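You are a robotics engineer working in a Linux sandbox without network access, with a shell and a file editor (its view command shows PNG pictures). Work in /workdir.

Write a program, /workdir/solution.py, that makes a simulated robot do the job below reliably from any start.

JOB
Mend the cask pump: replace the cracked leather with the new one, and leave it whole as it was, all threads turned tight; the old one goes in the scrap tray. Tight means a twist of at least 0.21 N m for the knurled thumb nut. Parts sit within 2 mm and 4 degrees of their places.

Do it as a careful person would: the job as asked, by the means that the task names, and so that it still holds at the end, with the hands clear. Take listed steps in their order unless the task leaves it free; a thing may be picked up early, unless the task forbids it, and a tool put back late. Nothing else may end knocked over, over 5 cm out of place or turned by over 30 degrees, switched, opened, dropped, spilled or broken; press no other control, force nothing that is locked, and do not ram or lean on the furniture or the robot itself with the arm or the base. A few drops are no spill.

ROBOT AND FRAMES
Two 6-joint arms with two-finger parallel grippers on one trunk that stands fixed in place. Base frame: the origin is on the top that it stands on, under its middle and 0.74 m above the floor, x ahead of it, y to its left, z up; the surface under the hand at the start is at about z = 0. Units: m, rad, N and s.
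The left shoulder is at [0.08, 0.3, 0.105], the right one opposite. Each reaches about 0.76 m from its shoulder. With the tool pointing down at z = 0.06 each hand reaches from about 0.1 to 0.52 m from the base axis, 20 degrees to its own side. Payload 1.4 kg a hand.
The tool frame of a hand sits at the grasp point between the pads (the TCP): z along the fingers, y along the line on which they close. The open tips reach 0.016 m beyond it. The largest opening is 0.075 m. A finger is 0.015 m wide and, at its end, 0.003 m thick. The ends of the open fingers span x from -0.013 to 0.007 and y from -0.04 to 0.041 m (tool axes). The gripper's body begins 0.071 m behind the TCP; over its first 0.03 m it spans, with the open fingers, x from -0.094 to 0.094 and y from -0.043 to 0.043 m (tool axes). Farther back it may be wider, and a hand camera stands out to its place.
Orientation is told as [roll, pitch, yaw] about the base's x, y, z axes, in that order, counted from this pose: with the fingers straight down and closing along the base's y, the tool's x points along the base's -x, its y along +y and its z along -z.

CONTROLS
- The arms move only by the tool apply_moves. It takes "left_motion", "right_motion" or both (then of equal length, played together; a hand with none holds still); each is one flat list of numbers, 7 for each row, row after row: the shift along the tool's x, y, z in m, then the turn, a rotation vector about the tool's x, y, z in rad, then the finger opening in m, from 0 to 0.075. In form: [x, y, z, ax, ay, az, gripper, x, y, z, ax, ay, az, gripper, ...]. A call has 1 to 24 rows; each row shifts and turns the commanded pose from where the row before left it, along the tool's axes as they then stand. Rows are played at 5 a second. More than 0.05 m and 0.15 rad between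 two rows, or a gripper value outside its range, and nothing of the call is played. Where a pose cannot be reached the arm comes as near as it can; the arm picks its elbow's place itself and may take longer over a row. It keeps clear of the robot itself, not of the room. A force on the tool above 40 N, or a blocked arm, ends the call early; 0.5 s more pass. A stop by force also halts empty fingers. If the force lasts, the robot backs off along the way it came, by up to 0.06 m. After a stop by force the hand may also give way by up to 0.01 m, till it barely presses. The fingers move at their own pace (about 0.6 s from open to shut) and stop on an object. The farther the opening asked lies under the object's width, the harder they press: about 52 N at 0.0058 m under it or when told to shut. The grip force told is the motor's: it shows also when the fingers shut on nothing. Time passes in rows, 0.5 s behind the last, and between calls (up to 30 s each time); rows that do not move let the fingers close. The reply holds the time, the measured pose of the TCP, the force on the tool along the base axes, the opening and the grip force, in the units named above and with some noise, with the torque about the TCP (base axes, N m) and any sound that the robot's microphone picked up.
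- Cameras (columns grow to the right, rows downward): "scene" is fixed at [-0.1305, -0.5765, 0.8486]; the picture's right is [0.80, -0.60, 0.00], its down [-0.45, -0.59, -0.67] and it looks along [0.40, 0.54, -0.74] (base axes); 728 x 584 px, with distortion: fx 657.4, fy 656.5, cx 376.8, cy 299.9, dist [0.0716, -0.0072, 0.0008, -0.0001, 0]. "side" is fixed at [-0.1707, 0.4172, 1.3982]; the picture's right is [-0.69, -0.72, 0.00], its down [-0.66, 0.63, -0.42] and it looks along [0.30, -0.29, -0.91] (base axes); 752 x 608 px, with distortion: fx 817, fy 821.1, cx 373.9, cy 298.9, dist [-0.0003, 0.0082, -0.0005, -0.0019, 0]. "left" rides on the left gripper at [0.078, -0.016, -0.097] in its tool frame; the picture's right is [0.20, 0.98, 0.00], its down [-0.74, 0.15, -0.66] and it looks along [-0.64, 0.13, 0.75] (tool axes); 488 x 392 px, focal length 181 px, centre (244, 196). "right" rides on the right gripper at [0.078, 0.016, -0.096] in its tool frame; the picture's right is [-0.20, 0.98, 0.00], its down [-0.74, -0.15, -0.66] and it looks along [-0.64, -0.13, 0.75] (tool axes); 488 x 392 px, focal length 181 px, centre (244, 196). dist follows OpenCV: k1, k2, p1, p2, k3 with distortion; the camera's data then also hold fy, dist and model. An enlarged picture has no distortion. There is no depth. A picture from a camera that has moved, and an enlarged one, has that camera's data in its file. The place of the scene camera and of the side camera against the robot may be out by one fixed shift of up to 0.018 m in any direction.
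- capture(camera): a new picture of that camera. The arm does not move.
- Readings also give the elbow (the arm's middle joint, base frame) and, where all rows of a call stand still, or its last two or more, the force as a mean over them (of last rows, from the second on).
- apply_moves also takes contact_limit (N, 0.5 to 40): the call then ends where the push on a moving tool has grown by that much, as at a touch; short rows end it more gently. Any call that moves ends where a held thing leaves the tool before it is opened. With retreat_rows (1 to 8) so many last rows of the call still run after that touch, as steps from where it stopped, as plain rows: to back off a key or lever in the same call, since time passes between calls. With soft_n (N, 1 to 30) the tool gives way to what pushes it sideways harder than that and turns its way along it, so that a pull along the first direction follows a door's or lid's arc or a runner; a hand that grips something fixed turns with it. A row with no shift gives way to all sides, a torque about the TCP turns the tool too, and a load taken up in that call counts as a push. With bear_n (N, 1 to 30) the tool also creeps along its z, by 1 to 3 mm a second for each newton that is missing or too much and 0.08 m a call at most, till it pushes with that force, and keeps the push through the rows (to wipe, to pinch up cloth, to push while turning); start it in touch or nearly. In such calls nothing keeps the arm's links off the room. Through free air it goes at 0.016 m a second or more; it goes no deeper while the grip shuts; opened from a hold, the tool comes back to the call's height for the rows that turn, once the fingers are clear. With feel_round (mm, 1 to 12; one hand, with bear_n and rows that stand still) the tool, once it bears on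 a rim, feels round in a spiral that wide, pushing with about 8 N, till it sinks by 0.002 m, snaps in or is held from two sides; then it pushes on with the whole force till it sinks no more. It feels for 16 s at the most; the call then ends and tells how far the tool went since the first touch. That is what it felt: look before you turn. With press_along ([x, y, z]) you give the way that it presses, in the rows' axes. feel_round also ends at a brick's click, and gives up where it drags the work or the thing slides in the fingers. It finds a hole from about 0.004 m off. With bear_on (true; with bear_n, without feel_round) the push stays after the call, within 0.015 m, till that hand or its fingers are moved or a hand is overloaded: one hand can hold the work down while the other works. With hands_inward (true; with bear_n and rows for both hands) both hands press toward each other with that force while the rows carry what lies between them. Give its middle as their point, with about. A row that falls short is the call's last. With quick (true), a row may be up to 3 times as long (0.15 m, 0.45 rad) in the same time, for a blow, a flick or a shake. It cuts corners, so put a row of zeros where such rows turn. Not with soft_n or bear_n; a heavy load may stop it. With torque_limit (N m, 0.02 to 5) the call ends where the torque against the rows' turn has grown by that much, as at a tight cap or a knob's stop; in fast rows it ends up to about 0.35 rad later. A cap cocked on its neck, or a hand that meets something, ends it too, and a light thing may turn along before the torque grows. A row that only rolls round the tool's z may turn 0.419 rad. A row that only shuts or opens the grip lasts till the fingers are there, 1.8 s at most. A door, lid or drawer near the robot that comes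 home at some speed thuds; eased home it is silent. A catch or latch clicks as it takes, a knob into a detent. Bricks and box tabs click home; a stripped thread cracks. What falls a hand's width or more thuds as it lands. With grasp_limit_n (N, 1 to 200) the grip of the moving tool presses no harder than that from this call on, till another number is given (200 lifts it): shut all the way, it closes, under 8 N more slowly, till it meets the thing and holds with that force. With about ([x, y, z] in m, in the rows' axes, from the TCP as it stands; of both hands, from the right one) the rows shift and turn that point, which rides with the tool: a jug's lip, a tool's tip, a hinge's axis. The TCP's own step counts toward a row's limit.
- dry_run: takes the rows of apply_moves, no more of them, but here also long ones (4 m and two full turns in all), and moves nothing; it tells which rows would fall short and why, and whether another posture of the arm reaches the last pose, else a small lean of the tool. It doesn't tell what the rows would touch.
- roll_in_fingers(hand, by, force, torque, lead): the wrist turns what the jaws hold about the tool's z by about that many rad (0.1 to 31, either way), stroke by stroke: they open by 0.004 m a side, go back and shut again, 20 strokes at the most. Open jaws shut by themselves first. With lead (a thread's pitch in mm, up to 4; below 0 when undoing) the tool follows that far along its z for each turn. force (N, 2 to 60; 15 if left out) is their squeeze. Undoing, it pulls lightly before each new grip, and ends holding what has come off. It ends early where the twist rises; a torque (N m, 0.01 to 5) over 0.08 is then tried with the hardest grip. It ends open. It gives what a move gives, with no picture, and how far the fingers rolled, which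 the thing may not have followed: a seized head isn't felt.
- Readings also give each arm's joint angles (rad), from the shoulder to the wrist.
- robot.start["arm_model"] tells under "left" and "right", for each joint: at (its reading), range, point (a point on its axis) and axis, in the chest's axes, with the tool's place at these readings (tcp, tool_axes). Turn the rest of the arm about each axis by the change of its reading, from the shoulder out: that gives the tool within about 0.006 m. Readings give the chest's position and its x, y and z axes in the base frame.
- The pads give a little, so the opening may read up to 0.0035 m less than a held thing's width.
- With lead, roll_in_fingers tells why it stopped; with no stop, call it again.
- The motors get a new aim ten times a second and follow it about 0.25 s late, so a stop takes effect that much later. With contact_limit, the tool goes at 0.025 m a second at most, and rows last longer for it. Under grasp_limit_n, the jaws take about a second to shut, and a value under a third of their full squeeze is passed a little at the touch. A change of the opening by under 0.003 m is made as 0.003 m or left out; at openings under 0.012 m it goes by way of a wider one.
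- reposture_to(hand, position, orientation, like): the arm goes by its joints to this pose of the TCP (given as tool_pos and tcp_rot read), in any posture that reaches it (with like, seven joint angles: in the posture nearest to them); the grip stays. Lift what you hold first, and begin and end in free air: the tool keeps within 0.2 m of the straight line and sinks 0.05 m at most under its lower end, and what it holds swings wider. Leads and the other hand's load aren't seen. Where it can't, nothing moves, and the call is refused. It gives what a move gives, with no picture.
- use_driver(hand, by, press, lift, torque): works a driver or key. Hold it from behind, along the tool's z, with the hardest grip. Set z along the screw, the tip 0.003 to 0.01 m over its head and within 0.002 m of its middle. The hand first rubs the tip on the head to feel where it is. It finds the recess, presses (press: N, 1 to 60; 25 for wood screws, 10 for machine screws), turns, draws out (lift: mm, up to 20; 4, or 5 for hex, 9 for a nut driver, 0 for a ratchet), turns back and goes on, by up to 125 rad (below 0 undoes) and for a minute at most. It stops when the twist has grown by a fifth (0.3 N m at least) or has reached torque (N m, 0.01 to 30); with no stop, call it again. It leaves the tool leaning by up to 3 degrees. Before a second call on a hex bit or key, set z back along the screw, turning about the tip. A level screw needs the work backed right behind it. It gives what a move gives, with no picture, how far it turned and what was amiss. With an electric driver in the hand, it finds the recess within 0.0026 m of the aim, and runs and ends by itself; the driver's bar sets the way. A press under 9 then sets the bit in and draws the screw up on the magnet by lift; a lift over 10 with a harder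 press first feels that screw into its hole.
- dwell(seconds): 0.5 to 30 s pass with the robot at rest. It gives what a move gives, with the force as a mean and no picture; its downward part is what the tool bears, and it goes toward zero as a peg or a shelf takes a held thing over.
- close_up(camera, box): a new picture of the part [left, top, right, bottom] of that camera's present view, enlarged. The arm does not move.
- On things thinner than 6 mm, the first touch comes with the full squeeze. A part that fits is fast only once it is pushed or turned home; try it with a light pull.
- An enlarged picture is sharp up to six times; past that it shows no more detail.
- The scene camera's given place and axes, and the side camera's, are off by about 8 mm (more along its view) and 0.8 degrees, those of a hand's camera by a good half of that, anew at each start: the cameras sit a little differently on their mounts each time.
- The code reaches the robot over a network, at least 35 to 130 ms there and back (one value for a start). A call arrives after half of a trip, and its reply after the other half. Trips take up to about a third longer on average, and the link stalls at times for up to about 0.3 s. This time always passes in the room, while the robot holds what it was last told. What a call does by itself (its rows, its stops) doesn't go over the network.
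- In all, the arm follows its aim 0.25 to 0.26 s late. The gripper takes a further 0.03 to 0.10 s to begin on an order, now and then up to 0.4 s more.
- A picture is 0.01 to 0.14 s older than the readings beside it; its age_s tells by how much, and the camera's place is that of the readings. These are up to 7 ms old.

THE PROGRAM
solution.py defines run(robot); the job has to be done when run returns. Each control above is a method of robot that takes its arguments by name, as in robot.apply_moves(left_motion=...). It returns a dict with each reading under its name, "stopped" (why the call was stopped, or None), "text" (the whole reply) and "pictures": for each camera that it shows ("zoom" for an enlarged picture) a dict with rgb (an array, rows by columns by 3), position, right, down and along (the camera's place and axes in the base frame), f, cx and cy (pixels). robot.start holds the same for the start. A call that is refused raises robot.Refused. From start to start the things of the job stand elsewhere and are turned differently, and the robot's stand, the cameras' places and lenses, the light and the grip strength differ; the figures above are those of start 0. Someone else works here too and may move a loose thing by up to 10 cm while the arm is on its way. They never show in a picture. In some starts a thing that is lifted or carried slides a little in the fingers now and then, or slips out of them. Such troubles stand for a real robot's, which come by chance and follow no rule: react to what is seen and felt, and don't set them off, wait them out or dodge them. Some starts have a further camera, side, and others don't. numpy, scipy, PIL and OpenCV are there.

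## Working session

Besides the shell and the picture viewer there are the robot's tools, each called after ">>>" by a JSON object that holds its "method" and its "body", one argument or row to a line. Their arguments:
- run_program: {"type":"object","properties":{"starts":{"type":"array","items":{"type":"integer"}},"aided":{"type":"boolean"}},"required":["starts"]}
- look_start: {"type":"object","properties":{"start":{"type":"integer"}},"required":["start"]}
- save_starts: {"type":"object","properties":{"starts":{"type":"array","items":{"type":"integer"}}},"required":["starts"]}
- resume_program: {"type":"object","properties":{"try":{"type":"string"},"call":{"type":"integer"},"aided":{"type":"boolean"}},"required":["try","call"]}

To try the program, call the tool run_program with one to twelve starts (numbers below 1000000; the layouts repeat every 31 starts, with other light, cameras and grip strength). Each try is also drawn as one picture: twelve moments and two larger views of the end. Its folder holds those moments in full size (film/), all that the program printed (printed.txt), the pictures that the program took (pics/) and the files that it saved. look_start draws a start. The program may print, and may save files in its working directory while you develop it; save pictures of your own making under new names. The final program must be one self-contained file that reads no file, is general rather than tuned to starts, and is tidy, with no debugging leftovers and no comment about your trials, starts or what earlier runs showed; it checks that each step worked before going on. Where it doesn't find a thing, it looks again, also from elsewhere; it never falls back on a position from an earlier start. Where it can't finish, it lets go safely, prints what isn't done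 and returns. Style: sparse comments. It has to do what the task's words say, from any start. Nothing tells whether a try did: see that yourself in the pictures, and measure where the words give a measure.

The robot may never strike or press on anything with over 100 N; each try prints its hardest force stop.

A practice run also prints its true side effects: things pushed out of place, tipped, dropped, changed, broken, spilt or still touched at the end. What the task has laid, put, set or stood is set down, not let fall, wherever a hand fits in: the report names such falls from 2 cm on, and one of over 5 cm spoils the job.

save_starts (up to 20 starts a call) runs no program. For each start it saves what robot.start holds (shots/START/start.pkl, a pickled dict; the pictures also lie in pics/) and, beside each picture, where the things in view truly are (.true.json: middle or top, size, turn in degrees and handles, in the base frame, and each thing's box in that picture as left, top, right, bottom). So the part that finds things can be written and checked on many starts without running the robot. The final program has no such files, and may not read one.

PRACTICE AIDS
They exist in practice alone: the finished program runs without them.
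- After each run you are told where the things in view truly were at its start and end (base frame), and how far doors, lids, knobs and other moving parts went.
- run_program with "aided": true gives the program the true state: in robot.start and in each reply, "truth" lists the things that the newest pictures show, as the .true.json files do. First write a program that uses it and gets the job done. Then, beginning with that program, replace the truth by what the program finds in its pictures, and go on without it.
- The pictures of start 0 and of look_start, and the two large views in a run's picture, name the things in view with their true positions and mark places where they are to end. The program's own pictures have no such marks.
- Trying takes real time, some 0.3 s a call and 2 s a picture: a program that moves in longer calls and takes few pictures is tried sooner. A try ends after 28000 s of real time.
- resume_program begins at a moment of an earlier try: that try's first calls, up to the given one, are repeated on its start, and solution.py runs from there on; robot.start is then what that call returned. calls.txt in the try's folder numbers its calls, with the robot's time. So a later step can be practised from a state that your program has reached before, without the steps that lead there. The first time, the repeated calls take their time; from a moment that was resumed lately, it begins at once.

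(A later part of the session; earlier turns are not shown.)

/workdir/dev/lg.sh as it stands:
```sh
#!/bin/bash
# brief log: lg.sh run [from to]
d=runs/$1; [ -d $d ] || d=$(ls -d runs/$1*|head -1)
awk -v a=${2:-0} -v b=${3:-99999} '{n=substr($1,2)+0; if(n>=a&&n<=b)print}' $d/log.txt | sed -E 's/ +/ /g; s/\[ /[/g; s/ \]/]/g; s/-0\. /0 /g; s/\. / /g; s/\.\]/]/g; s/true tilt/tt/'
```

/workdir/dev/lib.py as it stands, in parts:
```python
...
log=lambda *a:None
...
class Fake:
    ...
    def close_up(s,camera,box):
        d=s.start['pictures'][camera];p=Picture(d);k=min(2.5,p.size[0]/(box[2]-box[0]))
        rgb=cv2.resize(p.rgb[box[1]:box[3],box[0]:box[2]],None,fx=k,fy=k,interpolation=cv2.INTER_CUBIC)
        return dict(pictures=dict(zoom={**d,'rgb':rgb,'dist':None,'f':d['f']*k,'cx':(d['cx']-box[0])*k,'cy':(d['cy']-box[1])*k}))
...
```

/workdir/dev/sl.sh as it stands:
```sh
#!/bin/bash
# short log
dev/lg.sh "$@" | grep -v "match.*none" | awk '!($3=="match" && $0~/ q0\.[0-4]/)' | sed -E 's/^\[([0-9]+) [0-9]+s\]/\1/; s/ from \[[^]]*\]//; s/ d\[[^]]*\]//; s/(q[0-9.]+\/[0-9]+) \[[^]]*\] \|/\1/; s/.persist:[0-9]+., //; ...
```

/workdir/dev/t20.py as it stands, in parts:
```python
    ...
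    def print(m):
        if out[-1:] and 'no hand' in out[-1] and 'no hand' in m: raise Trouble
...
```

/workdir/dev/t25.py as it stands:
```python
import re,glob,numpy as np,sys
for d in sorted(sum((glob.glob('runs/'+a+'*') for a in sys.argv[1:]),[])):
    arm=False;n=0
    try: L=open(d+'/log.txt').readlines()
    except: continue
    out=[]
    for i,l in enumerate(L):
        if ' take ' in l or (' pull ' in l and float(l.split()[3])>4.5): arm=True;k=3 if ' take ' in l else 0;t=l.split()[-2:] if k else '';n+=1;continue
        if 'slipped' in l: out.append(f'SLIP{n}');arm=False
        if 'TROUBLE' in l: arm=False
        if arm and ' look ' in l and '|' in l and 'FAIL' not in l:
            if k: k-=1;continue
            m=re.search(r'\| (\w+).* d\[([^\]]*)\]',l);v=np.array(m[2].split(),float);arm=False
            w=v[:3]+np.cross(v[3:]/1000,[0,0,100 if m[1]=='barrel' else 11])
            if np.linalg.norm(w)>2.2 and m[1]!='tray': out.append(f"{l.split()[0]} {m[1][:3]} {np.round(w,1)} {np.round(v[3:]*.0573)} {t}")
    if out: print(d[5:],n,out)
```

```bash
cd /workdir && W=190 dev/sl.sh 043_start29 1205 1345; echo; W=190 dev/sl.sh 043_start29 1505 1600
```

```text
1205 look r OK q0.94/160 nut q0.87/60 at[125.3 -71.4 0.1] lean 0.0 err[0.3 0.6 -0.4] tt 0
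1208 look r OK q1.00/133 nut q0.93/88 at[125.3 -71.7 0.1] lean 0.0 err[0.3 0.3 -0.4] tt 0
1210 look r OK q0.99/140 nut q1.00/75 at[125.2 -71.4 0.2] lean 0.1 err[0.2 0.6 -0.3] tt 0
1220 STOP right stopped in row 10 (right hand): the held thing left the tool; the commanded pose is now the measured one []
1221 TROUBLE the nut slipped out [put_on_nuts, run_down, set_on, hover, travel, spy_follow, follow, send, lose]
1228 match nut q0.65 at [104.7 -62 0] lean 0 yaw -0 err[-1.3 1 -0.5] tt 180
1232 match nut q0.51 at [-28.2 -252.1 9.5] lean 46 yaw 120 err[-137.3 -183.8 6.4] tt 180
1234 match nut q0.50 at [-36.9 -294.6 16.9] lean 90 yaw 115 err[-146.7 -224 7.9] tt 180
1235 match nut q0.52 at [-37.6 -263.4 16.9] lean 90 yaw -96 err[-140.5 -192.5 7.9] tt 180
1241 match nut q0.88 at [105.5 -62.1 17.1] lean 180 yaw -180 err[-0.5 0.9 -0.4] tt 180
1241 strokes right 45 40 110 10.7
1241 turn up nut left 180 95 45 -0.0 [-4.2 448.3 15.3]
1245 STOP left True ["left hand out of reach, approached as far as the arm can: row 9 (row 9: the arm cant take that pose from this posture; short by 0.008 m and 0.035 rad)"]
1246 TROUBLE the left arm was stopped on its way [put_on_nuts, run_down, set_on, fetch, shunt, turn_up, pick, travel]
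1246 strokes right 45 40 110 10.7
1246 turn up nut left 180 95 45 -0.0 [-4.2 448.3 15.3]
1250 look l OK q0.93/164 nut q0.85/85 at[105.9 -63 17] lean 180.0 err[-0.1 0 -0.5] tt 180
1253 look l OK q0.99/100 nut q0.75/125 at[106.1 -63.2 17.1] lean 180.0 err[0.1 -0.2 -0.4] tt 180
1255 look l OK q0.96/28 nut q0.88/100 at[105.7 -62.5 16.9] lean 180.0 err[-0.3 0.5 -0.6] tt 180
1265 STOP left stopped in row 6 (left hand): the held thing left the tool; the commanded pose is now the measured one []
1266 TROUBLE the nut slipped out [put_on_nuts, run_down, set_on, fetch, shunt, turn_up, put, hover, travel, spy_follow, follow, send, lose]
1273 match nut q0.73 at [113.6 -47.3 17.1] lean 180 yaw -180 err[0.6 -0.3 -0.4] tt 180
1290 match nut q0.89 at [111 -45.6 17.2] lean 180 yaw -179 err[-2 1.4 -0.3] tt 180
1290 strokes right 45 40 110 10.7
1290 turn up nut left 180 95 45 0.0 [-4.2 448.3 15.3]
1296 look l OK q0.89/174 nut q0.79/89 at[113.1 -47.3 17] lean 180.0 err[0.1 -0.3 -0.5] tt 180
1299 look l OK q0.98/94 nut q0.75/126 at[113.1 -46.4 17] lean 180.0 err[0.1 0.6 -0.5] tt 180
1301 look l OK q0.91/64 nut q0.78/96 at[113 -46.3 16.9] lean 180.0 err[0 0.7 -0.6] tt 180
1311 STOP left stopped in row 6 (left hand): the held thing left the tool; the commanded pose is now the measured one []
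1312 TROUBLE the nut slipped out [put_on_nuts, run_down, set_on, fetch, shunt, turn_up, put, hover, travel, spy_follow, follow, send, lose]
1319 match nut q0.72 at [130.9 -51.9 16.8] lean 180 yaw -179 err[1 0.1 -0.7] tt 180
1338 match nut q0.89 at [128.8 -48.8 17] lean 180 yaw -178 err[-1.2 3.2 -0.5] tt 180
1338 strokes right 45 40 110 10.7
1338 turn up nut left 180 95 45 0.0 [-4.2 448.3 15.3]
1344 look l OK q0.87/135 nut q0.79/82 at[129.9 -52.3 17.1] lean 180.0 err[-0.1 -0.3 -0.4] tt 180

1510 take nut left 0.43 -111 42
1513 look l OK q0.00/0 nut q0.76/74 at[-5 459.5 0.3] lean 0.6 err[0 10.5 -0.2] tt 0
1516 look l OK q0.00/0 nut q0.97/96 at[-6.4 454.3 0.4] lean 0.8 err[-1.4 5.1 -0.1] tt 0
1518 look l OK q0.00/0 nut q0.95/101 at[-6.9 454.5 0.6] lean 0.9 err[-1.9 5.4 0.1] tt 0
1525 STOP left stopped in row 15 (left hand): the held thing left the tool; the commanded pose is now the measured one []
1526 TROUBLE the nut slipped out [put_on_nuts, run_down, set_on, fetch, shunt, park, put, hover, travel, spy_follow, follow, send, lose]
1533 match nut q0.82 at [64 242.1 17.1] lean 180 yaw 179 
1535 match nut q0.83 at [63.4 241.4 17.3] lean 180 yaw 180 
1538 match nut q0.82 at [63.7 244.7 15.9] lean 180 yaw -180 
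1538 strokes right 45 40 110 10.7
1538 turn up nut left 180 95 45 0.0 [-4.2 448.3 15.3]
1541 look l OK q0.75/67 nut q0.83/81 at[62.5 242.5 17.1] lean 180.0
1544 look l OK q0.90/105 nut q0.75/114 at[63.6 242.5 17.1] lean 180.0
1546 look l OK q0.91/90 nut q0.78/92 at[63.7 242.7 17.1] lean 180.0
1556 STOP left stopped in row 8 (left hand): the held thing left the tool; the commanded pose is now the measured one []
1557 TROUBLE the nut slipped out [put_on_nuts, run_down, set_on, fetch, shunt, turn_up, put, hover, travel, spy_follow, follow, send, lose]
1564 match nut q0.92 at [95.8 212.5 0.2] lean 0 yaw 1 err[-0.2 0.5 -0.3] tt 0
1566 match nut q0.96 at [95.4 212.2 0] lean 0 yaw 2 err[-0.6 0.2 -0.5] tt 0
1569 match nut q0.96 at [96.8 213.2 0.1] lean 0 yaw 2 err[0.8 1.2 -0.4] tt 0
1569 strokes right 45 40 110 10.7
1569 take nut right 0.02 13 45
1575 look r OK q0.00/0 nut q0.61/75 at[94.2 214.4 0.1] lean 0.0 err[-1.8 2.4 -0.4] tt 0
1578 look r OK q0.00/0 nut q0.73/95 at[94.3 212.2 0.1] lean 0.0 err[-1.7 0.2 -0.4] tt 0
1580 look r OK q0.00/0 nut q0.77/98 at[94.4 212.3 0.1] lean 0.1 err[-1.6 0.3 -0.4] tt 0
1589 trim [-1 -1 -1 1 0 -1] [-2.2 -3.3 -1.8 4.4 0 1.1]
1590 trim [-1 -1 -1 1 -1 -1] [-3.1 1.2 -0.3 3.5 3.1 0.6]
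1591 trim [-1 1 -1 1 0 1] [-1.6 -2.5 1.6 -2.3 0 0.3]
1595 look r FAIL q0.93/195 nut q0.28/53 at[4 -67.9 105.4] lean 3.3 err[6.9 2.6 -0.1] tt 2
1596 look r FAIL q0.87/188 nut q0.26/95 at[4 -67.6 105.1] lean 2.4 err[6.9 2.7 -0.4] tt 2
1598 look r FAIL q0.92/289 nut q0.26/92 at[9 -65.9 97.6] lean 2.8 err[6.7 2.4 0.1] tt 2
1599 trim [-1 -1 1 -1 -1 1] [0.3 -4.3 5.6 2.1 -1.8 0.5]
1600 trim [1 -1 1 1 -1 -1] [-4.9 -1.8 -1.3 -4.5 -2.6 0.7]
```

```bash
cd /workdir && W=190 dev/sl.sh 043_start59 790 830; echo; W=190 dev/sl.sh 043_start28 845 872; ls runs/043_start28 | grep -v -E "^(fit|match)"; sed -n 855,870p runs/043_start28/calls.txt | cut -c1-200; python dev/t25.py 040 036 | cut -c1-250
```

```text
792 look l OK q0.35/9 barrel q0.98/93 at[2.4 -0.1 74.5] lean 0.2 err[2.8 0.3 -0.4] tt 0
795 look l OK q0.95/76 barrel q0.99/152 at[1.4 0 74.3] lean 0.3 err[2 0.3 -0.6] tt 0
797 look l OK q0.71/72 barrel q0.94/189 at[1.7 0.1 74.1] lean 0.2 err[2.2 0.4 -0.8] tt 0
805 STOP left stopped in row 8 (left hand): the held thing left the tool; the commanded pose is now the measured one []
806 TROUBLE the barrel slipped out [take_off_barrel, set_aside, shunt, take, lift, move, spy_follow, follow, send, lose]
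812 look l OK q0.86/226 [0.8 -1.8 3.2] 
813 match barrel q0.95 at [1.4 2.1 74] lean 1 yaw 0 err[2.6 0.7 -0.8] tt 0
814 look l OK q0.92/267 barrel q0.94/131 at[1.6 0.9 73.9] lean 0.6 err[2.7 -0.4 -0.9] tt 0
814 take barrel left 0.99 -30 46
817 look l OK q0.35/12 barrel q0.99/95 at[2.6 -0.1 74.1] lean 0.2 err[3.1 -0.9 -0.8] tt 0
820 look l OK q0.93/72 barrel q0.99/150 at[1.2 0.7 74.2] lean 0.3 err[1.8 0 -0.7] tt 0
822 look l OK q0.70/64 barrel q0.95/187 at[1 0.8 74.2] lean 0.3 err[1.6 0.1 -0.6] tt 0
830 look l OK q0.92/93 barrel q0.89/199 at[-200.1 -44.4 33] lean 0.9 err[1.7 -1.4 -0.7] tt 1

847 look l OK q0.96/369 new leather q0.88/69 at[-0.3 -0.3 69.6] lean 0.4 err[0.6 -0.2 -0.6] tt 0
847 STEP 5 refit_barrel cpu 50
850 look l OK q0.96/212 [0.2 0.9 0] 
851 match new leather q0.75 at [-1.2 -0.2 69.8] lean 0 yaw -1 err[-0.3 -0.2 -0.5] tt 0
852 look l OK q0.97/324 new leather q0.98/53 at[-1.2 -0.2 70] lean 0.3 err[-0.2 -0.2 -0.3] tt 0
854 take barrel left 0.89 -46 65
857 look l OK q0.00/0 barrel q1.00/94 at[147.9 -182.7 0.1] lean 0.1 err[4.6 0.5 0.2] tt 0
860 look l OK q0.00/0 barrel q0.94/170 at[147.2 -181.6 0.1] lean 0.2 err[4.1 1.6 0.2] tt 0
862 look l OK q0.00/0 barrel q0.91/223 at[146.6 -182.6 0.1] lean 0.3 err[3.4 0.7 0.2] tt 0
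868 STOP left stopped in row 11 (left hand): the held thing left the tool; the commanded pose is now the measured one []
869 TROUBLE the barrel slipped out [refit_barrel, hover, travel, spy_follow, follow, send, lose]
calls.txt
film
film.png
lags.txt
log.txt
pics
printed.txt
solution.py
state1.pkl
state2.pkl
state3.pkl
state4.pkl
state5.pkl
855 1141.3 s dry_run
856 1146.4 s apply_moves
857 1146.5 s close_up
858 1146.6 s dry_run
859 1148.6 s apply_moves
860 1148.6 s close_up
861 1151.1 s apply_moves
862 1151.2 s close_up
863 1152.3 s apply_moves
864 1153.2 s apply_moves
865 1154.6 s apply_moves
866 1157.5 s apply_moves
867 1157.7 s dry_run
868 1160.5 s apply_moves
869 1161.2 s reposture_to
870 1162.2 s apply_moves
036_start10 9 ["[783 cra [ 1.2  4.3 -1.4] [ 1.  0. -0.] ['60', '40']", "[838 bar [3.  1.8 4.1] [-1.  5. -4.] ['-76', '55']"]
036_start12 8 ["[936 new [-2.8  1.  -0.4] [-2.  2. -1.] ['60', '20']"]
036_start14 1 ['SLIP1', 'SLIP1', 'SLIP1']
036_start19 8 ["[879 bar [-1.1 -1.8 -0.6] [0. 0. 0.] ['44', '45']"]
036_start2 9 ['[736 nut [-3.9 -3.1  0.4] [ 2. -1.  0.] ', "[761 bar [ 0.8 -3.5  0.6] [1. 2. 0.] ['60', '65']", "[865 bar [ 1.  -2.9  2. ] [1. 3. 2.] ['63', '65']"]
036_start20 8 ["[1188 nut [-1.2  2.4 -0.3] [-0. -1. -0.] ['44', '45']"]
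036_start25 16 ['SLIP1', "[910 bar [ 4.6 -2.7  2.1] [ 1.  4. -0.] ['75', '65']"]
036_start26 11 ["[718 bar [ 0.  -5.6 -6.9] [0. 1. 4.] ['60', '55']", "[805 bar [-1.6 -2.4 -1.6] [-0.  1.  3.] ['59', '55']", "[884 bar [-1.1 -1.8  1.4] [0. 1. 1.] ['59', '55']"]
036_start29 13 ["[689 bar [ 3.   2.8 -2.4] [-2.  1. -4.] ['-60', '65']", 'SLIP7', 'SLIP8', "[900 bar [2.3 0.9 2.3] [-1.  6.  1.] ['-73', '65']"]
036_start5 8 ["[707 bar [ 0.4 -2.6  1.6] [1. 2. 1.] ['60', '65']", "[798 bar [-0.2 -3.9  1.4] [1. 3. 2.] ['63', '65']"]
036_start6 8 ["[741 bar [ 1.2 -2.8  0.8] [2. 1. 0.] ['60', '65']", "[835 bar [-1.  -2.   0.4] [0. 2. 1.] ['59', '65']"]
040_start1 9 ["[856 bar [ 0.3 -4.7  0.6] [1. 1. 3.] ['60', '65']", "[905 new [ 1.9  2.5 -0.5] [-0.  0. -1.] ['15', '30']"]
040_start14 8 ["[871 bar [ 1.3 -3.5  0.9] [1. 1. 1.] ['60', '65']", "[956 bar [ 2.6 -2.3  1.4] [1. 2. 1.] ['63', '65']"]
040_start21 11 ['SLIP2', "[1023 bar [-1.7  0.8 -1.3] [ 0. -0. -3.] ['-17', '45']"]
040_start23 8 ["[802 nut [ 2.5 -0.3  1.6] [1. 1. 0.] ['-118', '45']"]
040_start25 1 ['SLIP1']
040_start29 8 ["[713 bar [ 1.3  2.5 -0.3] [-1.  2. -0.] ['-60', '65']"]
040_start4 9 ["[728 bar [-0.6  0.8 -6.4] [-0.  0.  1.] ['-45', '55']"]
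040_start7 11 ["[827 bar [ -3.9   1.7 -11.5] [ 0.  1. -1.] ['-15', '55']", 'SLIP9']
040_start9 8 ["[738 cra [ 3.3 -0.2  0.4] [ 0.  0. -0.] ['-30', '40']", "[1150 nut [-2.8 -2.4 -9.5] [-0. -2. -1.] ['44', '45']"]
```

```bash
cd /workdir && W=170 dev/sl.sh 043_start7 638 740; echo; W=170 dev/sl.sh 043_start27 798 815
```

```text
639 TEXT [heard: thud]
639 STOP right stopped in row 9 (right hand): the held thing left the tool; the commanded pose is now the measured one []
640 TROUBLE the nut slipped out [take_off_nuts, park, put, hover, travel, spy_follow, follow, send, lose]
647 match nut q0.80 at [-68 -180.3 17] lean 180 yaw -178 err[0.1 -0.3 -0.5] tt 180
653 match nut q0.61 at [-68.1 -182.3 17.1] lean 180 yaw -180 err[0 -2.3 -0.4] tt 180
655 match nut q0.56 at [-22.5 -42.4 31.2] lean 46 yaw 62 err[90.4 48 28.1] tt 0
660 match nut q0.76 at [-70.1 -181.4 16.8] lean 180 yaw -179 err[-2.1 -1.4 -0.7] tt 180
660 turn up nut left 180 95 45 0.0 [-69.8 308.3 15.2]
666 look l OK q1.00/76 nut q0.60/67 at[-66.5 -182.9 17.1] lean 180.0 err[1.5 -2.9 -0.4] tt 180
669 look l OK q0.98/54 nut q0.67/105 at[-66.4 -182.5 17.1] lean 180.0 err[1.6 -2.5 -0.4] tt 180
671 look l OK q0.89/46 nut q0.83/78 at[-66 -182.2 17.3] lean 179.9 err[2 -2.2 -0.2] tt 180
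684 look l OK q0.43/21 nut q0.56/25 at[-67.9 305.7 27.5] lean 95.5 err[-1.1 1.5 -0.3] tt 95
686 look l OK q0.00/0 nut q0.68/47 at[-66.8 307.3 22.5] lean 96.3 err[-1 3.1 0.6] tt 95
687 lowered nut [3.3 4.5 3.2 15.4 -4.7 1.1] [-1.1 0.8 9.7]
693 look l FAIL q0.00/0 nut q0.39/70 at[-66.7 309.7 13.7] lean 90.0 err[-5 -2.6 0.7] tt 90
694 look l FAIL q0.00/0 nut q0.46/102 at[-65.9 310.1 13.7] lean 90.0 err[-4 -2 0.7] tt 90
694 TROUBLE the nut isnt where it should be [take_off_nuts, set_aside, shunt, turn_up, put, leave, check_place]
705 match nut q0.94 at [-63.6 312.3 14.2] lean 90 yaw -54 err[-1.2 0.8 1.2] tt 90
708 match nut q0.75 at [-60.4 313.8 14.5] lean 90 yaw -176 err[2.1 2.3 1.5] tt 90
708 turn up nut left 90 10 35 -0.0 [-68 306.3 1.6]
712 look l OK q0.80/18 nut q0.62/21 at[-63.7 313.4 13.9] lean 90.0 err[-1.2 2 0.9] tt 90
715 look l FAIL q0.00/0 nut q0.41/32 at[-63.9 313.9 13.9] lean 90.0 err[-1.4 2.4 0.9] tt 90
716 look l FAIL q0.00/0 nut q0.40/43 at[-63.8 313.9 13.9] lean 90.0 err[-1.4 2.4 0.9] tt 90
716 TROUBLE the nut isnt where it should be [take_off_nuts, set_aside, shunt, turn_up, pick, check, check_place]
728 match nut q0.97 at [-64.1 311.6 15] lean 90 yaw -50 err[-1.7 0.1 2] tt 90
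731 match nut q0.92 at [-62 314.7 14.4] lean 90 yaw 136 err[0.4 3.1 1.4] tt 90
731 turn up nut left 90 10 35 -0.0 [-68 306.3 1.6]
734 look l FAIL q0.85/19 nut q0.45/19 at[-57.5 320.3 13.9] lean 90.0 err[4.9 8.7 0.9] tt 90
735 look l FAIL q0.00/0 nut q0.49/43 at[-59.9 318.4 13.9] lean 90.0 err[2.5 6.8 0.9] tt 90
735 TROUBLE the nut isnt where it should be [take_off_nuts, set_aside, shunt, turn_up, pick, check, check_place]

800 take barrel left 0.94 -68 45
803 look l OK q0.93/80 barrel q0.92/119 at[-20.7 214.3 -0.1] lean 0.2 err[0.9 0.8 0] tt 0
806 look l OK q0.98/124 barrel q0.93/163 at[-21.2 214.6 0] lean 0.2 err[0.5 1.1 0.1] tt 0
808 look l OK q0.93/143 barrel q0.89/208 at[-20.9 214.5 0.2] lean 0.2 err[0.6 1 0.2] tt 0
810 width 0.0594
810 TROUBLE the barrel isnt between the fingers [refit_barrel, fetch, take, pick, grip]
```

```bash
cd /workdir && cd runs/043_start7 && python ../../dev/mont.py /tmp/m.png 3 520 fit0693.jpg match0708.jpg fit0712.jpg fit0715.jpg match0731.jpg fit0735.jpg; cd ../..; cat src/b_vision.py
```

```text
# ---------------------------------------------------------------- fitting shapes to pictures

COLOURS = {
    "table": (185, 158, 120), "board": (160, 103, 52), "green": (45, 56, 42), "brass": (170, 116, 28),
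    "steel": (145, 130, 115), "leather": (200, 122, 58), "cracked": (62, 44, 40), "hand": (58, 52, 48),
    "handle": (105, 62, 35), "tray": (160, 50, 35), "hole": (70, 60, 50), "paper": (215, 198, 175),
    "steel face": (150, 150, 150),
}
LOOKS = list(COLOURS)
PALE = [LOOKS.index(name) for name in ("steel", "steel face", "paper")]


def tint(rgb):
    """Brightness and two hues, as logarithms, so that differences don't depend on the light."""
    r, g, b = np.moveaxis(np.log(np.asarray(rgb, np.float32) + 14), -1, 0)
    return np.stack([0.12 * r + 0.2 * g + 0.03 * b, 1.6 * (r - g), g - b], -1)


TINTS = tint(list(COLOURS.values()))
ANY_BORDER = 0.22


class Solid:
    """A convex piece of one colour; `traced` tells whether its outline is exact enough to fit."""

    def __init__(self, points, look, traced=True):
        self.points = np.asarray(points, float) * MM
        self.look, self.traced = LOOKS.index(look), traced
        hull = ConvexHull(self.points)
        _, first, face = np.unique(np.round(hull.equations, 5) + 0.0, axis=0,
                                   return_index=True, return_inverse=True)
        self.planes, face = hull.equations[first], face.ravel()
        edges = np.vstack([np.c_[np.delete(hull.simplices, k, 1), face, face[hull.neighbors[:, k]]]
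                           for k in range(3)])
        self.edges = edges[edges[:, 2] < edges[:, 3]]
        self.middle = (self.points.min(0) + self.points.max(0)) / 2
        self.radius = np.linalg.norm(self.points - self.middle, axis=1).max()

    def hit(self, eye, rays):
        far = np.full(len(rays), np.inf)
        to = self.middle - eye
        near = np.flatnonzero(to @ to - (rays @ to) ** 2 < self.radius ** 2)
        if len(near):
            slope = rays[near] @ self.planes[:, :3].T + 1e-12
            t = -(self.planes[:, :3] @ eye + self.planes[:, 3]) / slope
            enter, leave = np.where(slope < 0, t, -1).max(1), np.where(slope > 0, t, 99).min(1)
            far[near] = np.where((enter < leave) & (enter > 0), enter, np.inf)
        return far

    def rim(self, eye):
        facing = self.planes[:, :3] @ eye + self.planes[:, 3] > 0
        return self.edges[facing[self.edges[:, 2]] != facing[self.edges[:, 3]], :2]


class Picture:
    def __init__(self, data):
        self.rgb, self.f = np.asarray(data["rgb"]), float(data["f"])
        self.centre = np.array([data["cx"], data["cy"]], float) - 0.5
        if data.get("dist") is not None:
            lens = np.array([[self.f, 0, self.centre[0]], [0, data["fy"], self.centre[1]], [0, 0, 1]])
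            plain = lens.copy()
            plain[1, 1] = self.f
            self.rgb = cv2.undistort(self.rgb, lens, np.array(data["dist"], float), None, plain)
        axes = Rotation.from_matrix(np.c_[data["right"], data["down"], data["along"]]).as_matrix()
        self.told = pose(axes, data["position"])
        self.size = np.array(self.rgb.shape[1::-1])
        self.smooth = cv2.GaussianBlur(self.rgb.astype(np.float32), (0, 0), 0.7)
        self.tints = tint(self.smooth)

    def project(self, X):
        return X[..., :2] / np.maximum(X[..., 2:], 0.005) * self.f + self.centre

    def rays(self, uv):
        d = np.c_[(uv - self.centre) / self.f, np.ones(len(uv))]
        return d / np.linalg.norm(d, axis=1, keepdims=True)

    def shows(self, uv, margin=3):
        return ((uv > margin) & (uv < self.size - 1 - margin)).all(-1)


def sample(image, uv):
    return cv2.remap(image, uv.astype(np.float32), None, cv2.INTER_LINEAR, borderMode=cv2.BORDER_REPLICATE)


def cast(scene, rays):
    """Distance and colour of what each ray meets first. A scene lists (solids, pose in the camera)."""
    far, look = np.full(len(rays), np.inf), np.zeros(len(rays), int)
    for solids, T in scene:
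        eye, local = inv(T)[:3, 3], rays @ T[:3, :3]
        for solid in solids:
            t = solid.hit(eye, local)
            look[t < far] = solid.look
            far = np.minimum(far, t)
    return far, look


class Outline:
    """Points on the visible borders between colours of a scene's first `count` things."""

    def __init__(self, picture, scene, count, spacing=4.0):
        parts = [np.zeros((0, 12))]
        for k, (solids, T) in enumerate(scene[:count]):
            eye = inv(T)[:3, 3]
            for j, solid in enumerate(solids):
                if solid.traced:
                    points = self.trace(picture, solid, T, eye, spacing)
                    parts.append(np.c_[points, np.tile([k, j, solid.look], (len(points), 1)), np.zeros(len(points))])
        rows = np.vstack(parts)
        X, normal = rows[:, :3], rows[:, 3:5]
        uv, own = picture.project(X), rows[:, 10].astype(int)
        probes = np.vstack([uv + d * normal for d in (-2, -0.3, 0.3, 2)])
        far, look = (a.reshape(4, -1) for a in cast(scene, picture.rays(probes)))
        distance = np.linalg.norm(X, axis=1)
        slack = distance / picture.f * 1.5
        keep = (look[0] == own) & (look[1] == own) & (look[2] != own) & (look[3] == look[2])
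        keep &= (far[2] > distance - slack) & (far[1] > distance - 0.01)
        self.rows = rows[keep]
        self.picture, self.X, self.uv, self.normal = picture, X[keep], uv[keep], normal[keep]
        self.thing, self.solid = rows[keep, 8].astype(int), rows[keep, 9].astype(int)
        self.inner, self.outer = own[keep], look[2][keep]
        step = TINTS[self.outer] - TINTS[self.inner]
        self.step = step / np.square(step).sum(1, keepdims=True)
        self.pale = np.isin([self.inner, self.outer], PALE).any(0)
        self.pale &= self.inner != LOOKS.index("hole")

    @staticmethod
    def trace(picture, solid, T, eye, spacing):
        V = apply(T, solid.points)
        ends = solid.rim(eye)
        ends = ends[(V[ends, 2] > 0.01).all(1)]
        uv = picture.project(V)
        along = uv[ends[:, 1]] - uv[ends[:, 0]]
        length = np.linalg.norm(along, axis=1) + 1e-9
        total = np.cumsum(length)
        if not len(total):
            return np.zeros((0, 8))
        at = np.arange(spacing / 2, min(total[-1], 20000), min(spacing, max(total[-1] / 16, 1)))
        e = np.searchsorted(total, at)
        t = 1 - (total[e] - at) / length[e]
        A, B = V[ends[e, 0]], V[ends[e, 1]]
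        t = t * A[:, 2] / (t * A[:, 2] + (1 - t) * B[:, 2])
        X = A + t[:, None] * (B - A)
        plane = np.cross(A, B)
        normal = -plane[:, :2] * np.sign(plane @ V.mean(0))[:, None]
        normal /= np.linalg.norm(normal, axis=1, keepdims=True) + 1e-15
        return np.c_[X, normal, ends[e], t][picture.shows(picture.project(X))]

    def flow(self, twists):
        """How the points move in the picture with each unknown; twists: thing x unknown x 6."""
        w = twists[self.thing]
        dX = w[..., :3] + np.cross(w[..., 3:], self.X[:, None])
        X = self.X[:, None]
        return self.picture.f * (dX[..., :2] - X[..., :2] / X[..., 2:] * dX[..., 2:]) / X[..., 2:]

    def measure(self, reach):
        """Offset along each normal to the best matching border, and how well it matches."""
        if not len(self.uv):
            return np.zeros(0), np.zeros(0)
        k = np.arange(-reach - 3, reach + 3.1, 0.5)
        line = self.uv[:, None] + k[:, None] * self.normal[:, None]
        side = self.normal[:, None, ::-1] * [1, -1]
        rgb = sum(sample(self.picture.smooth, line + s * side) for s in (-1.2, 0, 1.2)) / 3
        tints = tint(rgb)
        change = tints[:, 8:] - tints[:, :-8]
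        match = np.where(self.pale[:, None], np.linalg.norm(change, axis=2) / ANY_BORDER - 0.1,
                         np.einsum("nkc,nc->nk", change, self.step))
        sharp = np.linalg.norm(rgb[:, 2:] - rgb[:, :-2], axis=2)
        before, here, after, k = sharp[:, 2:-4], sharp[:, 3:-3], sharp[:, 4:-2], k[4:-4]
        score = np.clip(match, 0, 0.8) + 0.1 * np.clip(match, 0, 2)
        score *= (here >= before) & (here >= after)
        best = (score * np.exp(-0.5 * (k / (reach + 1)) ** 2)).argmax(1)
        at = np.arange(len(best)), best
        fine = 0.25 * (after - before)[at] / np.maximum((2 * here - before - after)[at], 1e-6)
        return k[best] + np.clip(fine, -0.5, 0.5), np.clip((score[at] - 0.1) / 0.4, 0, 1)


def twists_of(build, x, count):
    here = [T for _, T in build(x)[:count]]
    out = np.zeros((count, len(x), 6))
    for i, dx in enumerate(np.eye(len(x)) * 1e-5):
        for k, (_, T) in enumerate(build(x + dx)[:count]):
            out[k, i] = gap(np.eye(4), T @ inv(here[k])) / 1e-5
    return out


def search(picture, build, prior, count):
    """Rough fit: draws guesses from the prior and narrows in on those whose outline lies on borders."""
    rng = np.random.default_rng(0)
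    x = np.zeros(len(prior))
    line = Outline(picture, build(x), count)
    if len(line.uv) < 12:
        return x
    some = rng.permutation(len(line.uv))[:200]
    flow = line.flow(twists_of(build, x, count))[some]
    normal, step = line.normal[some].astype(np.float32), line.step[some].astype(np.float32)
    root = np.linalg.cholesky(prior)
    flow = np.einsum("nic,ij->njc", flow, root)
    gram = np.einsum("nic,njc->ij", flow, flow) / len(some)
    flow = flow.transpose(1, 0, 2).reshape(len(x), -1)
    guesses = rng.normal(size=(2000, len(x))) * 1.2
    blur = np.clip(np.sqrt(np.trace(gram)) / 6, 1.2, 6)
    for _ in range(5):
        soft = cv2.GaussianBlur(picture.tints, (0, 0), blur)
        uv = line.uv[some] + (guesses @ flow).reshape(len(guesses), -1, 2)
        change = sum(sample(cv2.Sobel(soft, -1, 1 - a, a, scale=blur * 2.5 / 8), uv) * normal[:, a, None] for a in (0, 1))
        match = np.where(line.pale[some], np.sqrt(np.einsum("gnc,gnc->gn", change, change)) / ANY_BORDER,
                         np.einsum("gnc,nc->gn", change, step))
        score = np.clip(match, -0.1, 0.6).mean(1) - 0.001 * np.square(guesses).sum(1)
        best = guesses[np.argsort(-score)[:30]]
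        jitter = np.linalg.cholesky(np.linalg.inv(gram / blur ** 2 + 3 * np.eye(len(x))))
        guesses = np.vstack([best, np.repeat(best, 20, 0) + rng.normal(size=(600, len(x))) @ jitter.T * 0.7])
        blur = max(blur * 0.7, 1.0)
    return root @ best[0]


class Fit:
    """Finds x so that the scene build(x) lies on the picture; x is near 0 with covariance `prior`."""

    def __init__(self, picture, build, prior, count=1, rough=True):
        x = search(picture, build, prior, count) if rough else np.zeros(len(prior))
        firm = np.linalg.inv(prior)
        for reach in (7, 4, 2.5, 2):
            self.scene = build(x)
            line = Outline(picture, self.scene, count)
            offset, good = line.measure(reach)
            J = np.einsum("nic,nc->ni", line.flow(twists_of(build, x, count)), line.normal)
            dx = np.zeros(len(x))
            for scale in np.geomspace(reach / 2, max(reach / 6, 0.5), 6):
                weight = good / (1 + ((offset - J @ dx) / scale) ** 2) / (2.0 + scale) ** 2
                self.information = J.T @ (J * weight[:, None])
                dx = np.linalg.solve(self.information + firm, J.T @ (weight * offset) - firm @ x)
            x = x + dx
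        self.x, self.line, self.miss = x, line, offset - J @ dx
        self.cov = np.linalg.inv(self.information + firm)
        self.hits = (good > 0.2) & (np.abs(self.miss) < 1.3)
        self.scene = build(x)

    def quality(self, thing=0, least=20, faint=-1):
        """The share of a thing's outline that was found; borders of the colour `faint` are little missed."""
        own = self.line.thing == thing
        excused = 0.7 * (own & ~self.hits & (self.line.inner == faint)).sum()
        return self.hits[own].sum() / max(own.sum(), least) / (1 - excused / max(own.sum(), 1))

    def worst(self):
        return min((self.quality(k) for k in np.flatnonzero(np.bincount(self.line.thing) > 20)), default=0.0)
```

View /tmp/m.png

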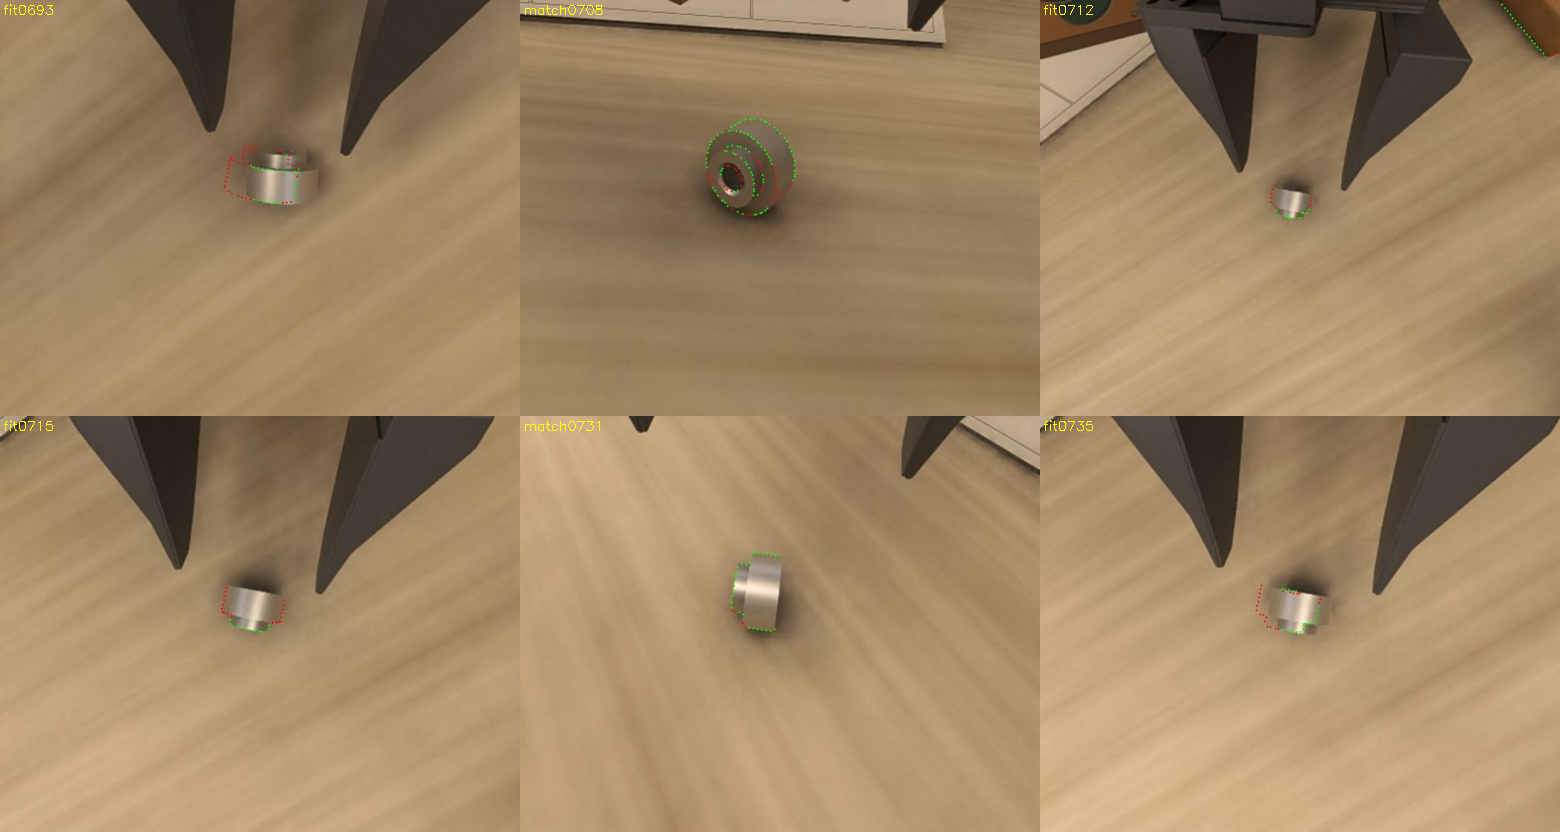

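```bash
cd /workdir && sed -n 1255,1266p runs/043_start29/calls.txt && cat > solution.py <<'E'
import cv2
def run(robot):
    s=robot.start
    print(s['left_grip_width'],s['left_finger_force'],s['left_wrist_force'],s['left_tool_pos'])
    r=robot.close_up(camera='left',box=[163,130,325,260]);cv2.imwrite('a.png',r['pictures']['zoom']['rgb'][::-1,::-1,::-1])
    print([t for t in r['truth'] if 'nut' in t['name']])
E
```

```text
1255 1724.5 s close_up
1256 1725.6 s apply_moves
1257 1726.5 s apply_moves
1258 1727.5 s apply_moves
1259 1728.5 s apply_moves
1260 1729.5 s apply_moves
1261 1730.5 s apply_moves
1262 1731.5 s apply_moves
1263 1733.3 s apply_moves
1264 1734.2 s dry_run
1265 1736.0 s apply_moves
1266 1736.8 s reposture_to
```

>>> {"method": "resume_program", "body": {
  "try": "043_start29",
  "call": 1263,
  "aided": true
}}

```text
start 29: the program ran to its end; ended at 1733 s after 1 calls; force stops 0; side effects: cp nut2 is still touched; picture: runs/044_start29/film.png
truly, at the start (base frame, m): new leather middle [0.216, 0.163, 0.01], turned 168.0 degrees; pump barrel middle [0.239, -0.05, 0.151], turned -90.0 degrees; knurled thumb nut middle [0.257, 0.014, 0.089], turned -90.0 degrees; knurled thumb nut middle [0.257, -0.114, 0.089], turned -90.0 degrees; scrap top [0.217, -0.32, 0.004], turned -90.0 degrees; leaflet middle [0.491, 0.329, 0.133], turned -84.0 degrees; scrap tray middle [0.217, -0.32, 0.011], turned -90.0 degrees
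truly, at the end (base frame, m): new leather middle [0.256, -0.05, 0.08], turned 167.0 degrees; pump barrel middle [0.238, -0.051, 0.151], turned -90.0 degrees; knurled thumb nut middle [0.257, 0.014, 0.089], turned 16.0 degrees; knurled thumb nut middle [0.363, -0.112, 0.02], turned 155.0 degrees; cracked leather middle [0.217, -0.315, 0.014], turned 165.0 degrees; scrap top [0.217, -0.32, 0.004], turned -90.0 degrees; scrap tray middle [0.217, -0.32, 0.011], turned -90.0 degrees
0.0265 50.3 [0.0, -0.1, -2.3] [0.3624, -0.1078, 0.0293]
[{'name': 'knurled thumb nut', 'centre': [0.257, 0.014, 0.089], 'size': [0.028, 0.028, 0.017], 'yaw': 16.0, 'tilt': 0, 'foot_top_z': [0.08, 0.097]}, {'name': 'knurled thumb nut', 'centre': [0.362, -0.112, 0.019], 'size': [0.028, 0.028, 0.017], 'yaw': 155.0, 'tilt': 180, 'foot_top_z': [0.011, 0.028]}]
```

View /workdir/runs/044_start29/a.png

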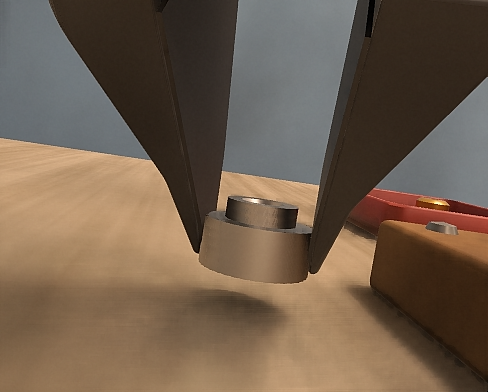

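```bash
cd /workdir; W=175 dev/sl.sh 043_start57 1030 1062; echo; W=175 dev/sl.sh 043_start24 1248 1275; echo;  W=175 dev/sl.sh 043_start59 895 912; echo; W=175 dev/sl.sh 043_start41 748 762
```

```text
1040 look l OK q0.95/268 nut q0.98/61 at[1.3 67.4 104.1] lean 1.2 err[-0.6 0.3 0.6] tt 1
1043 look l OK q0.96/270 nut q1.00/59 at[1.7 65.4 105.2] lean 1.0 err[-1.3 0.3 0.7] tt 1
1045 look l OK q0.95/304 nut q0.99/89 at[3.5 63.8 97.9] lean 0.5 err[-0.6 0.8 0.4] tt 0
1046 trim [0 -1 1 1 -1 1] [0 -2.3 0.8 -1.7 -1.7 0.4]
1047 trim [1 -1 -1 -1 0 1] [1 -2.5 2.4 1.7 0 0.1]
1048 trim [1 -1 0 0 -1 0] [1.3 -0.6 0 0 0.8 0]
1049 lowered nut [-0.1 1.7 3.7 -7.6 -8.5 4.5] [-3.1 4.3 7.2]
1050 lowered nut [1.5 2.7 3.4 -2.8 -2.1 7] [-5.7 3 4.6]
1053 look l OK q0.92/299 nut q0.96/82 at[1 65 94.1] lean 0.6 err[-0.9 -0.1 -0.4] tt 1
1054 trim [-1 -1 0 0 -1 -1] [2.6 2 0 0 -0.2 0.5]
1055 trim [1 1 1 -1 -1 -1] [-1.1 -1.8 -1.9 0.6 -0.5 0.3]
1056 trim [1 0 -1 0 -1 1] [-0.6 0 1.6 0 -0.7 -0.1]
1057 trim [-1 -1 1 0 -1 1] [1.4 1 -1.8 0 0.7 -0]
1058 lowered nut [5.2 -1.9 5.3 -12.6 -22.5 8.9] [-0.5 -0.4 2]
1059 lowered nut [5.9 -3.2 5.6 -25.8 -29.1 5.6] [-1.8 0.9 1.3]
1062 look l OK q0.94/297 nut q0.96/81 at[1.9 66.5 95.1] lean 0.9 err[-0.1 0.3 0.6] tt 1

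1254 look r OK q0.89/181 nut q0.88/59 at[11.4 -68.4 103.1] lean 0.5 err[-0.6 -1.3 -0.4] tt 0
1257 look r OK q0.77/188 nut q0.94/52 at[9.4 -64.9 102] lean 0.6 err[-0.6 -0.8 0.5] tt 0
1260 look r OK q0.90/187 nut q0.88/50 at[9.1 -66 101.6] lean 0.7 err[0.1 -0.9 0.1] tt 0
1262 look r OK q0.94/252 nut q0.99/83 at[7.9 -66.3 94.5] lean 0.6 err[0 -1.2 0] tt 0
1263 trim [1 -1 1 -1 -1 -1] [2.2 -5.2 1.5 1.8 -1.9 0.4]
1264 trim [1 -1 -1 1 -1 -0] [1.8 -1.1 1.9 0.8 -0.6 -0]
1265 trim [-1 -1 -1 1 -1 -1] [4.1 -0.2 1.3 -0.5 0.8 0.4]
1266 trim [1 -1 0 0 1 1] [1.2 -0.3 0 0 -0.8 -0]
1267 trim [1 -1 1 0 1 1] [-0.2 -0.5 0.6 0 -0.4 0.1]
1268 lowered nut [0.4 0 4.3 -1.3 3.9 -4.3] [-1.5 -2.1 7.3]
1269 lowered nut [2.1 0.2 4.9 24.7 -2.3 -9.5] [-3.9 -1.2 3.3]
1272 look r OK q0.95/222 nut q0.96/81 at[-0.6 -62.3 95.2] lean 0.7 err[0.4 -1.2 -0.3] tt 1
1273 trim [-1 -1 1 1 0 -1] [1.6 2.3 -0.5 -2.8 0 -0.4]
1274 trim [1 0 1 -1 -1 1] [-1.2 0 -0.5 -0.4 0.6 -0.3]
1275 trim [-1 -1 0 -1 0 0] [1.3 -0.3 0 -0.1 0 0]

897 look l OK q0.95/221 new leather q0.88/64 at[0.1 -2.2 98.6] lean 1.5 err[-1.8 -0.4 -0.7] tt 1
899 look l OK q0.92/294 new leather q0.80/74 at[-1.1 -1.5 76.9] lean 0.7 err[-1.1 -0.6 -0.3] tt 0
900 trim [-1 0 1 0 -1 -1] [-0.6 0 0.9 0 -1.8 0.2]
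901 trim [1 1 1 -1 -1 1] [-1.2 -1.6 -2.7 0.5 0.4 0.2]
902 trim [1 0 -1 1 1 1] [1.1 0 -0.6 -1.1 -1 0.3]
903 trim [1 -1 -1 1 1 1] [0.2 2.1 0.9 -1.2 -0.3 -0.4]
904 trim [0 0 1 -1 -1 -1] [0 0 -1.4 0.6 1.1 0.2]
905 trim [0 1 -1 1 0 -1] [0 -0.4 4 -2.1 0 0.4]
906 lowered new leather [0.5 -0.4 0.9 -1 -6.2 -2.5] [0 1.3 3.1]
910 look l OK q0.89/345 new leather q0.97/71 at[1 -1.3 71.2] lean 2.1 err[-0.3 0 -0.1] tt 3
910 TROUBLE the new leather doesnt lie flat in its seat [seat_new_leather]
910 take new leather left 0.62 105 38

748 trim [1 1 -1 1 0 -1] [0 -1.7 0.7 -1.6 0 0.2]
749 trim [1 -1 -1 1 1 1] [0.2 1.3 -0.3 -3.4 -1.2 -0.3]
750 trim [1 0 -1 -1 -1 0] [0.4 0 -0.3 -0.8 0.4 0]
751 trim [1 -1 -1 -1 -1 0] [0.3 -0.3 0.5 -1 -0.4 0]
752 lowered new leather [2.4 -1 2.8 -1.7 -6.1 1] [-0.2 2.7 5.8]
753 lowered new leather [2.6 -0.8 2.4 -17.5 -9.4 0.8] [-1.9 3.1 0.8]
760 look l OK q0.90/337 new leather q0.93/71 at[1.6 -1.4 71.3] lean 2.5 err[0.3 -0.2 0] tt 3
760 TROUBLE the new leather doesnt lie flat in its seat [seat_new_leather]
760 take new leather left 0.64 75 38
```

```bash
cd /workdir && cat > dev/t35.py <<'E'
# placing statistics
import re,glob,numpy as np,sys
for a in sys.argv[1:]:
  print('==',a)
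  for d in sorted(glob.glob('runs/'+a+'*')):
    L=open(d+'/log.txt').readlines();step=0;out=[];first=True
    for l in L:
        if ' STEP ' in l: step=int(l.split()[3]);out.append('|') if step in(4,5,6) else 0
        if ' strokes ' in l and step==6: out.append(l.split()[3][0].upper())
        if ' look ' in l: first=True
        if ' lowered ' in l and step in(4,5,6):
            v=np.array(re.findall(r'\[([^\]]*)\]',l)[1].split(),float)
            out.append(('' if first else '+')+f"{np.hypot(*v[:2]):.1f}"+('!' if v[2]>{4:1.2,5:3,6:2.5}[step] else ''));first=False
    print(d[9:],' '.join(out).replace(' +','+')[:230])
E
python dev/t35.py 040 043; cat dev/t31.py | head -40
```

```text
== 040
start1 | 0.6+0.6 | 1.0+1.0 1.0+1.0+0.7+0.7 | L 1.7+1.7 R 1.3!+2.5
start11 | 1.4+1.4 | 0.7+1.4 0.3+0.3+0.8+0.8 | L 1.1!+1.6 R 1.3+1.3
start14 | 0.7+0.7 | 1.1+1.1+1.0+1.0 | L 2.0+2.0 R 1.7!+1.6
start17 | 1.0+1.0 | 7.9!+9.3! 1.8+1.8+1.9+1.9 | L 1.0+1.0 R 1.5!+1.3! 0.9!+1.5! 1.5!+1.1! 2.1!+1.8! 2.0+2.0
start18 | 1.4+1.4 | 0.1+0.1+0.4+0.4 | L 0.9+0.9 R 2.0+2.0
start21 | 0.2+0.2 | 1.5+1.5 0.2+0.2+0.6+0.6 | L 1.0+1.0 R 0.9!+3.9! 1.4!+3.8! 3.0!+5.8! 3.2!+4.1! 6.2!+6.1! 4.6!+5.0! 3.0+3.0 R 1.5+1.5
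start23 | 1.4+1.4 | 1.1+1.1+0.5+0.5 | L 0.4!+0.4! 0.7!+0.5! 1.3!+1.6 R 0.9!+1.8
start25 
start29 | 1.8+1.8 | 0.6+0.6+1.2+1.2 | L 1.0+1.0 R 0.8!+1.8
start4 | 0.4+0.4 | 0.4+0.4+0.2+0.2 | L 1.2+1.2 R R 1.2!+0.9!
start7 | 1.2+1.2 | 1.2+1.2+1.4+1.4 | L 0.9+0.9 R R 2.8+2.8 1.3+1.3 0.5+0.5 1.1+1.1
start9 | 0.5+0.5 | 1.5+1.5+2.1+2.1 | L 0.5+0.5 R 1.0!+0.9
== 043
start21 | 1.4+1.4 | 1.5+1.5+1.0+1.0 | L 0.2+0.2 R 0.9!+3.1! 4.5!+4.6! 1.3!+1.7!
start24 | 1.1+1.1 | 1.7+1.7+1.3+1.3 | L L 0.7+0.7 R 0.4!+2.1! 0.9!+1.7! 3.9!+4.2! 3.5!+4.1! 4.7!+6.2! 0.6!+1.0! R
start25 | 2.4!+1.5! | 0.9+0.9+1.4+1.4 | L 0.6!+2.1! R 1.0+1.0
start27 | 1.7+1.7 | 0.8+0.8+0.6+0.6 | L 1.5+1.5 R 0.9!+1.4
start28 | 1.4+1.4 |
start29 | 1.5+1.5 | 1.1+1.1+1.0+1.0 | L 0.6+0.6 R R R R R 1.8+1.8 1.2+1.2 R R 4.8!+3.7! 0.6!+1.4! 2.4!+2.0! 4.0!+3.9! 3.6!+3.2! 2.8!+2.9! 17.6!+17.6! R 1.7!+1.2
start41 | 2.6!+2.7! 1.3+1.3 | 1.5+1.5+1.4+1.4 | L 5.7!+6.4! 0.5+0.5 R 0.7+0.7
start43 
start57 | 0.9+0.9 | 0.9+0.9+1.4+1.4 | L L L 1.0+1.0 1.1+1.1 1.1+1.1 1.7!+3.1! 5.5!+6.7! 5.4!+7.1! 4.5!+5.9! 4.1!+6.1! 5.7!+5.2! 8.7!+8.7! L 5.5!+6.7! 5.3!+6.4! 0.6!+0.4! 6.2!+6.7! 4.7!+6.7! 1.2!+1.4! L R R 2.2+2.2 0.4+0.4 2.4!+5.0! 0.8!+2
start59 | 0.6+0.6 1.3+1.3 | 0.9+0.9+0.9+0.9 | L 2.0!+1.9 R 1.2!+4.3!
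start7 
start85 | 1.3+1.3 | 2.8+2.8+3.0+3.0 | L 0.8+0.8 R 1.4!+1.2!
# analysis of joint lags
exec(open('dev/lib.py').read())
import collections
for d in sorted(glob.glob('runs/041_*/lags.txt')):
    Q=[eval(l) for l in open(d)]
    for name in('left','right'):
        R=[[] for _ in range(6)];E=[]
        for n,a,st,pl,rows,*v in Q:
            if a!=name or not(st[-1]=='travel' or st[-1]=='move' and st[-2] in('pick','put','withdraw','lift')): continue
            q0,q,aim,goal,prev,fr,sag=map(np.array,v);prev=q0 if np.allclose(prev,goal) else prev
            E.append(norm((q-goal)*LEVERS)*1000)
            for j in range(6):
                if abs(goal-prev)[j]>.006: R[j].append((np.sign(goal-prev)[j]*fr[j],(aim-q-sag)[j]))
        f=[np.polyfit(*np.array(r).T,1) for r in R];sd=[np.std(np.array(r)[:,1]-np.polyval(c,np.array(r)[:,0])) for r,c in zip(R,f)]
        print(d[9:16],name[0],len(E),'gain',np.array(f)[:,0],'off',np.array(f)[:,1]*LEVERS*1000,'sd',sd*LEVERS*1000,'miss',np.percentile(E,[50,90]))
```

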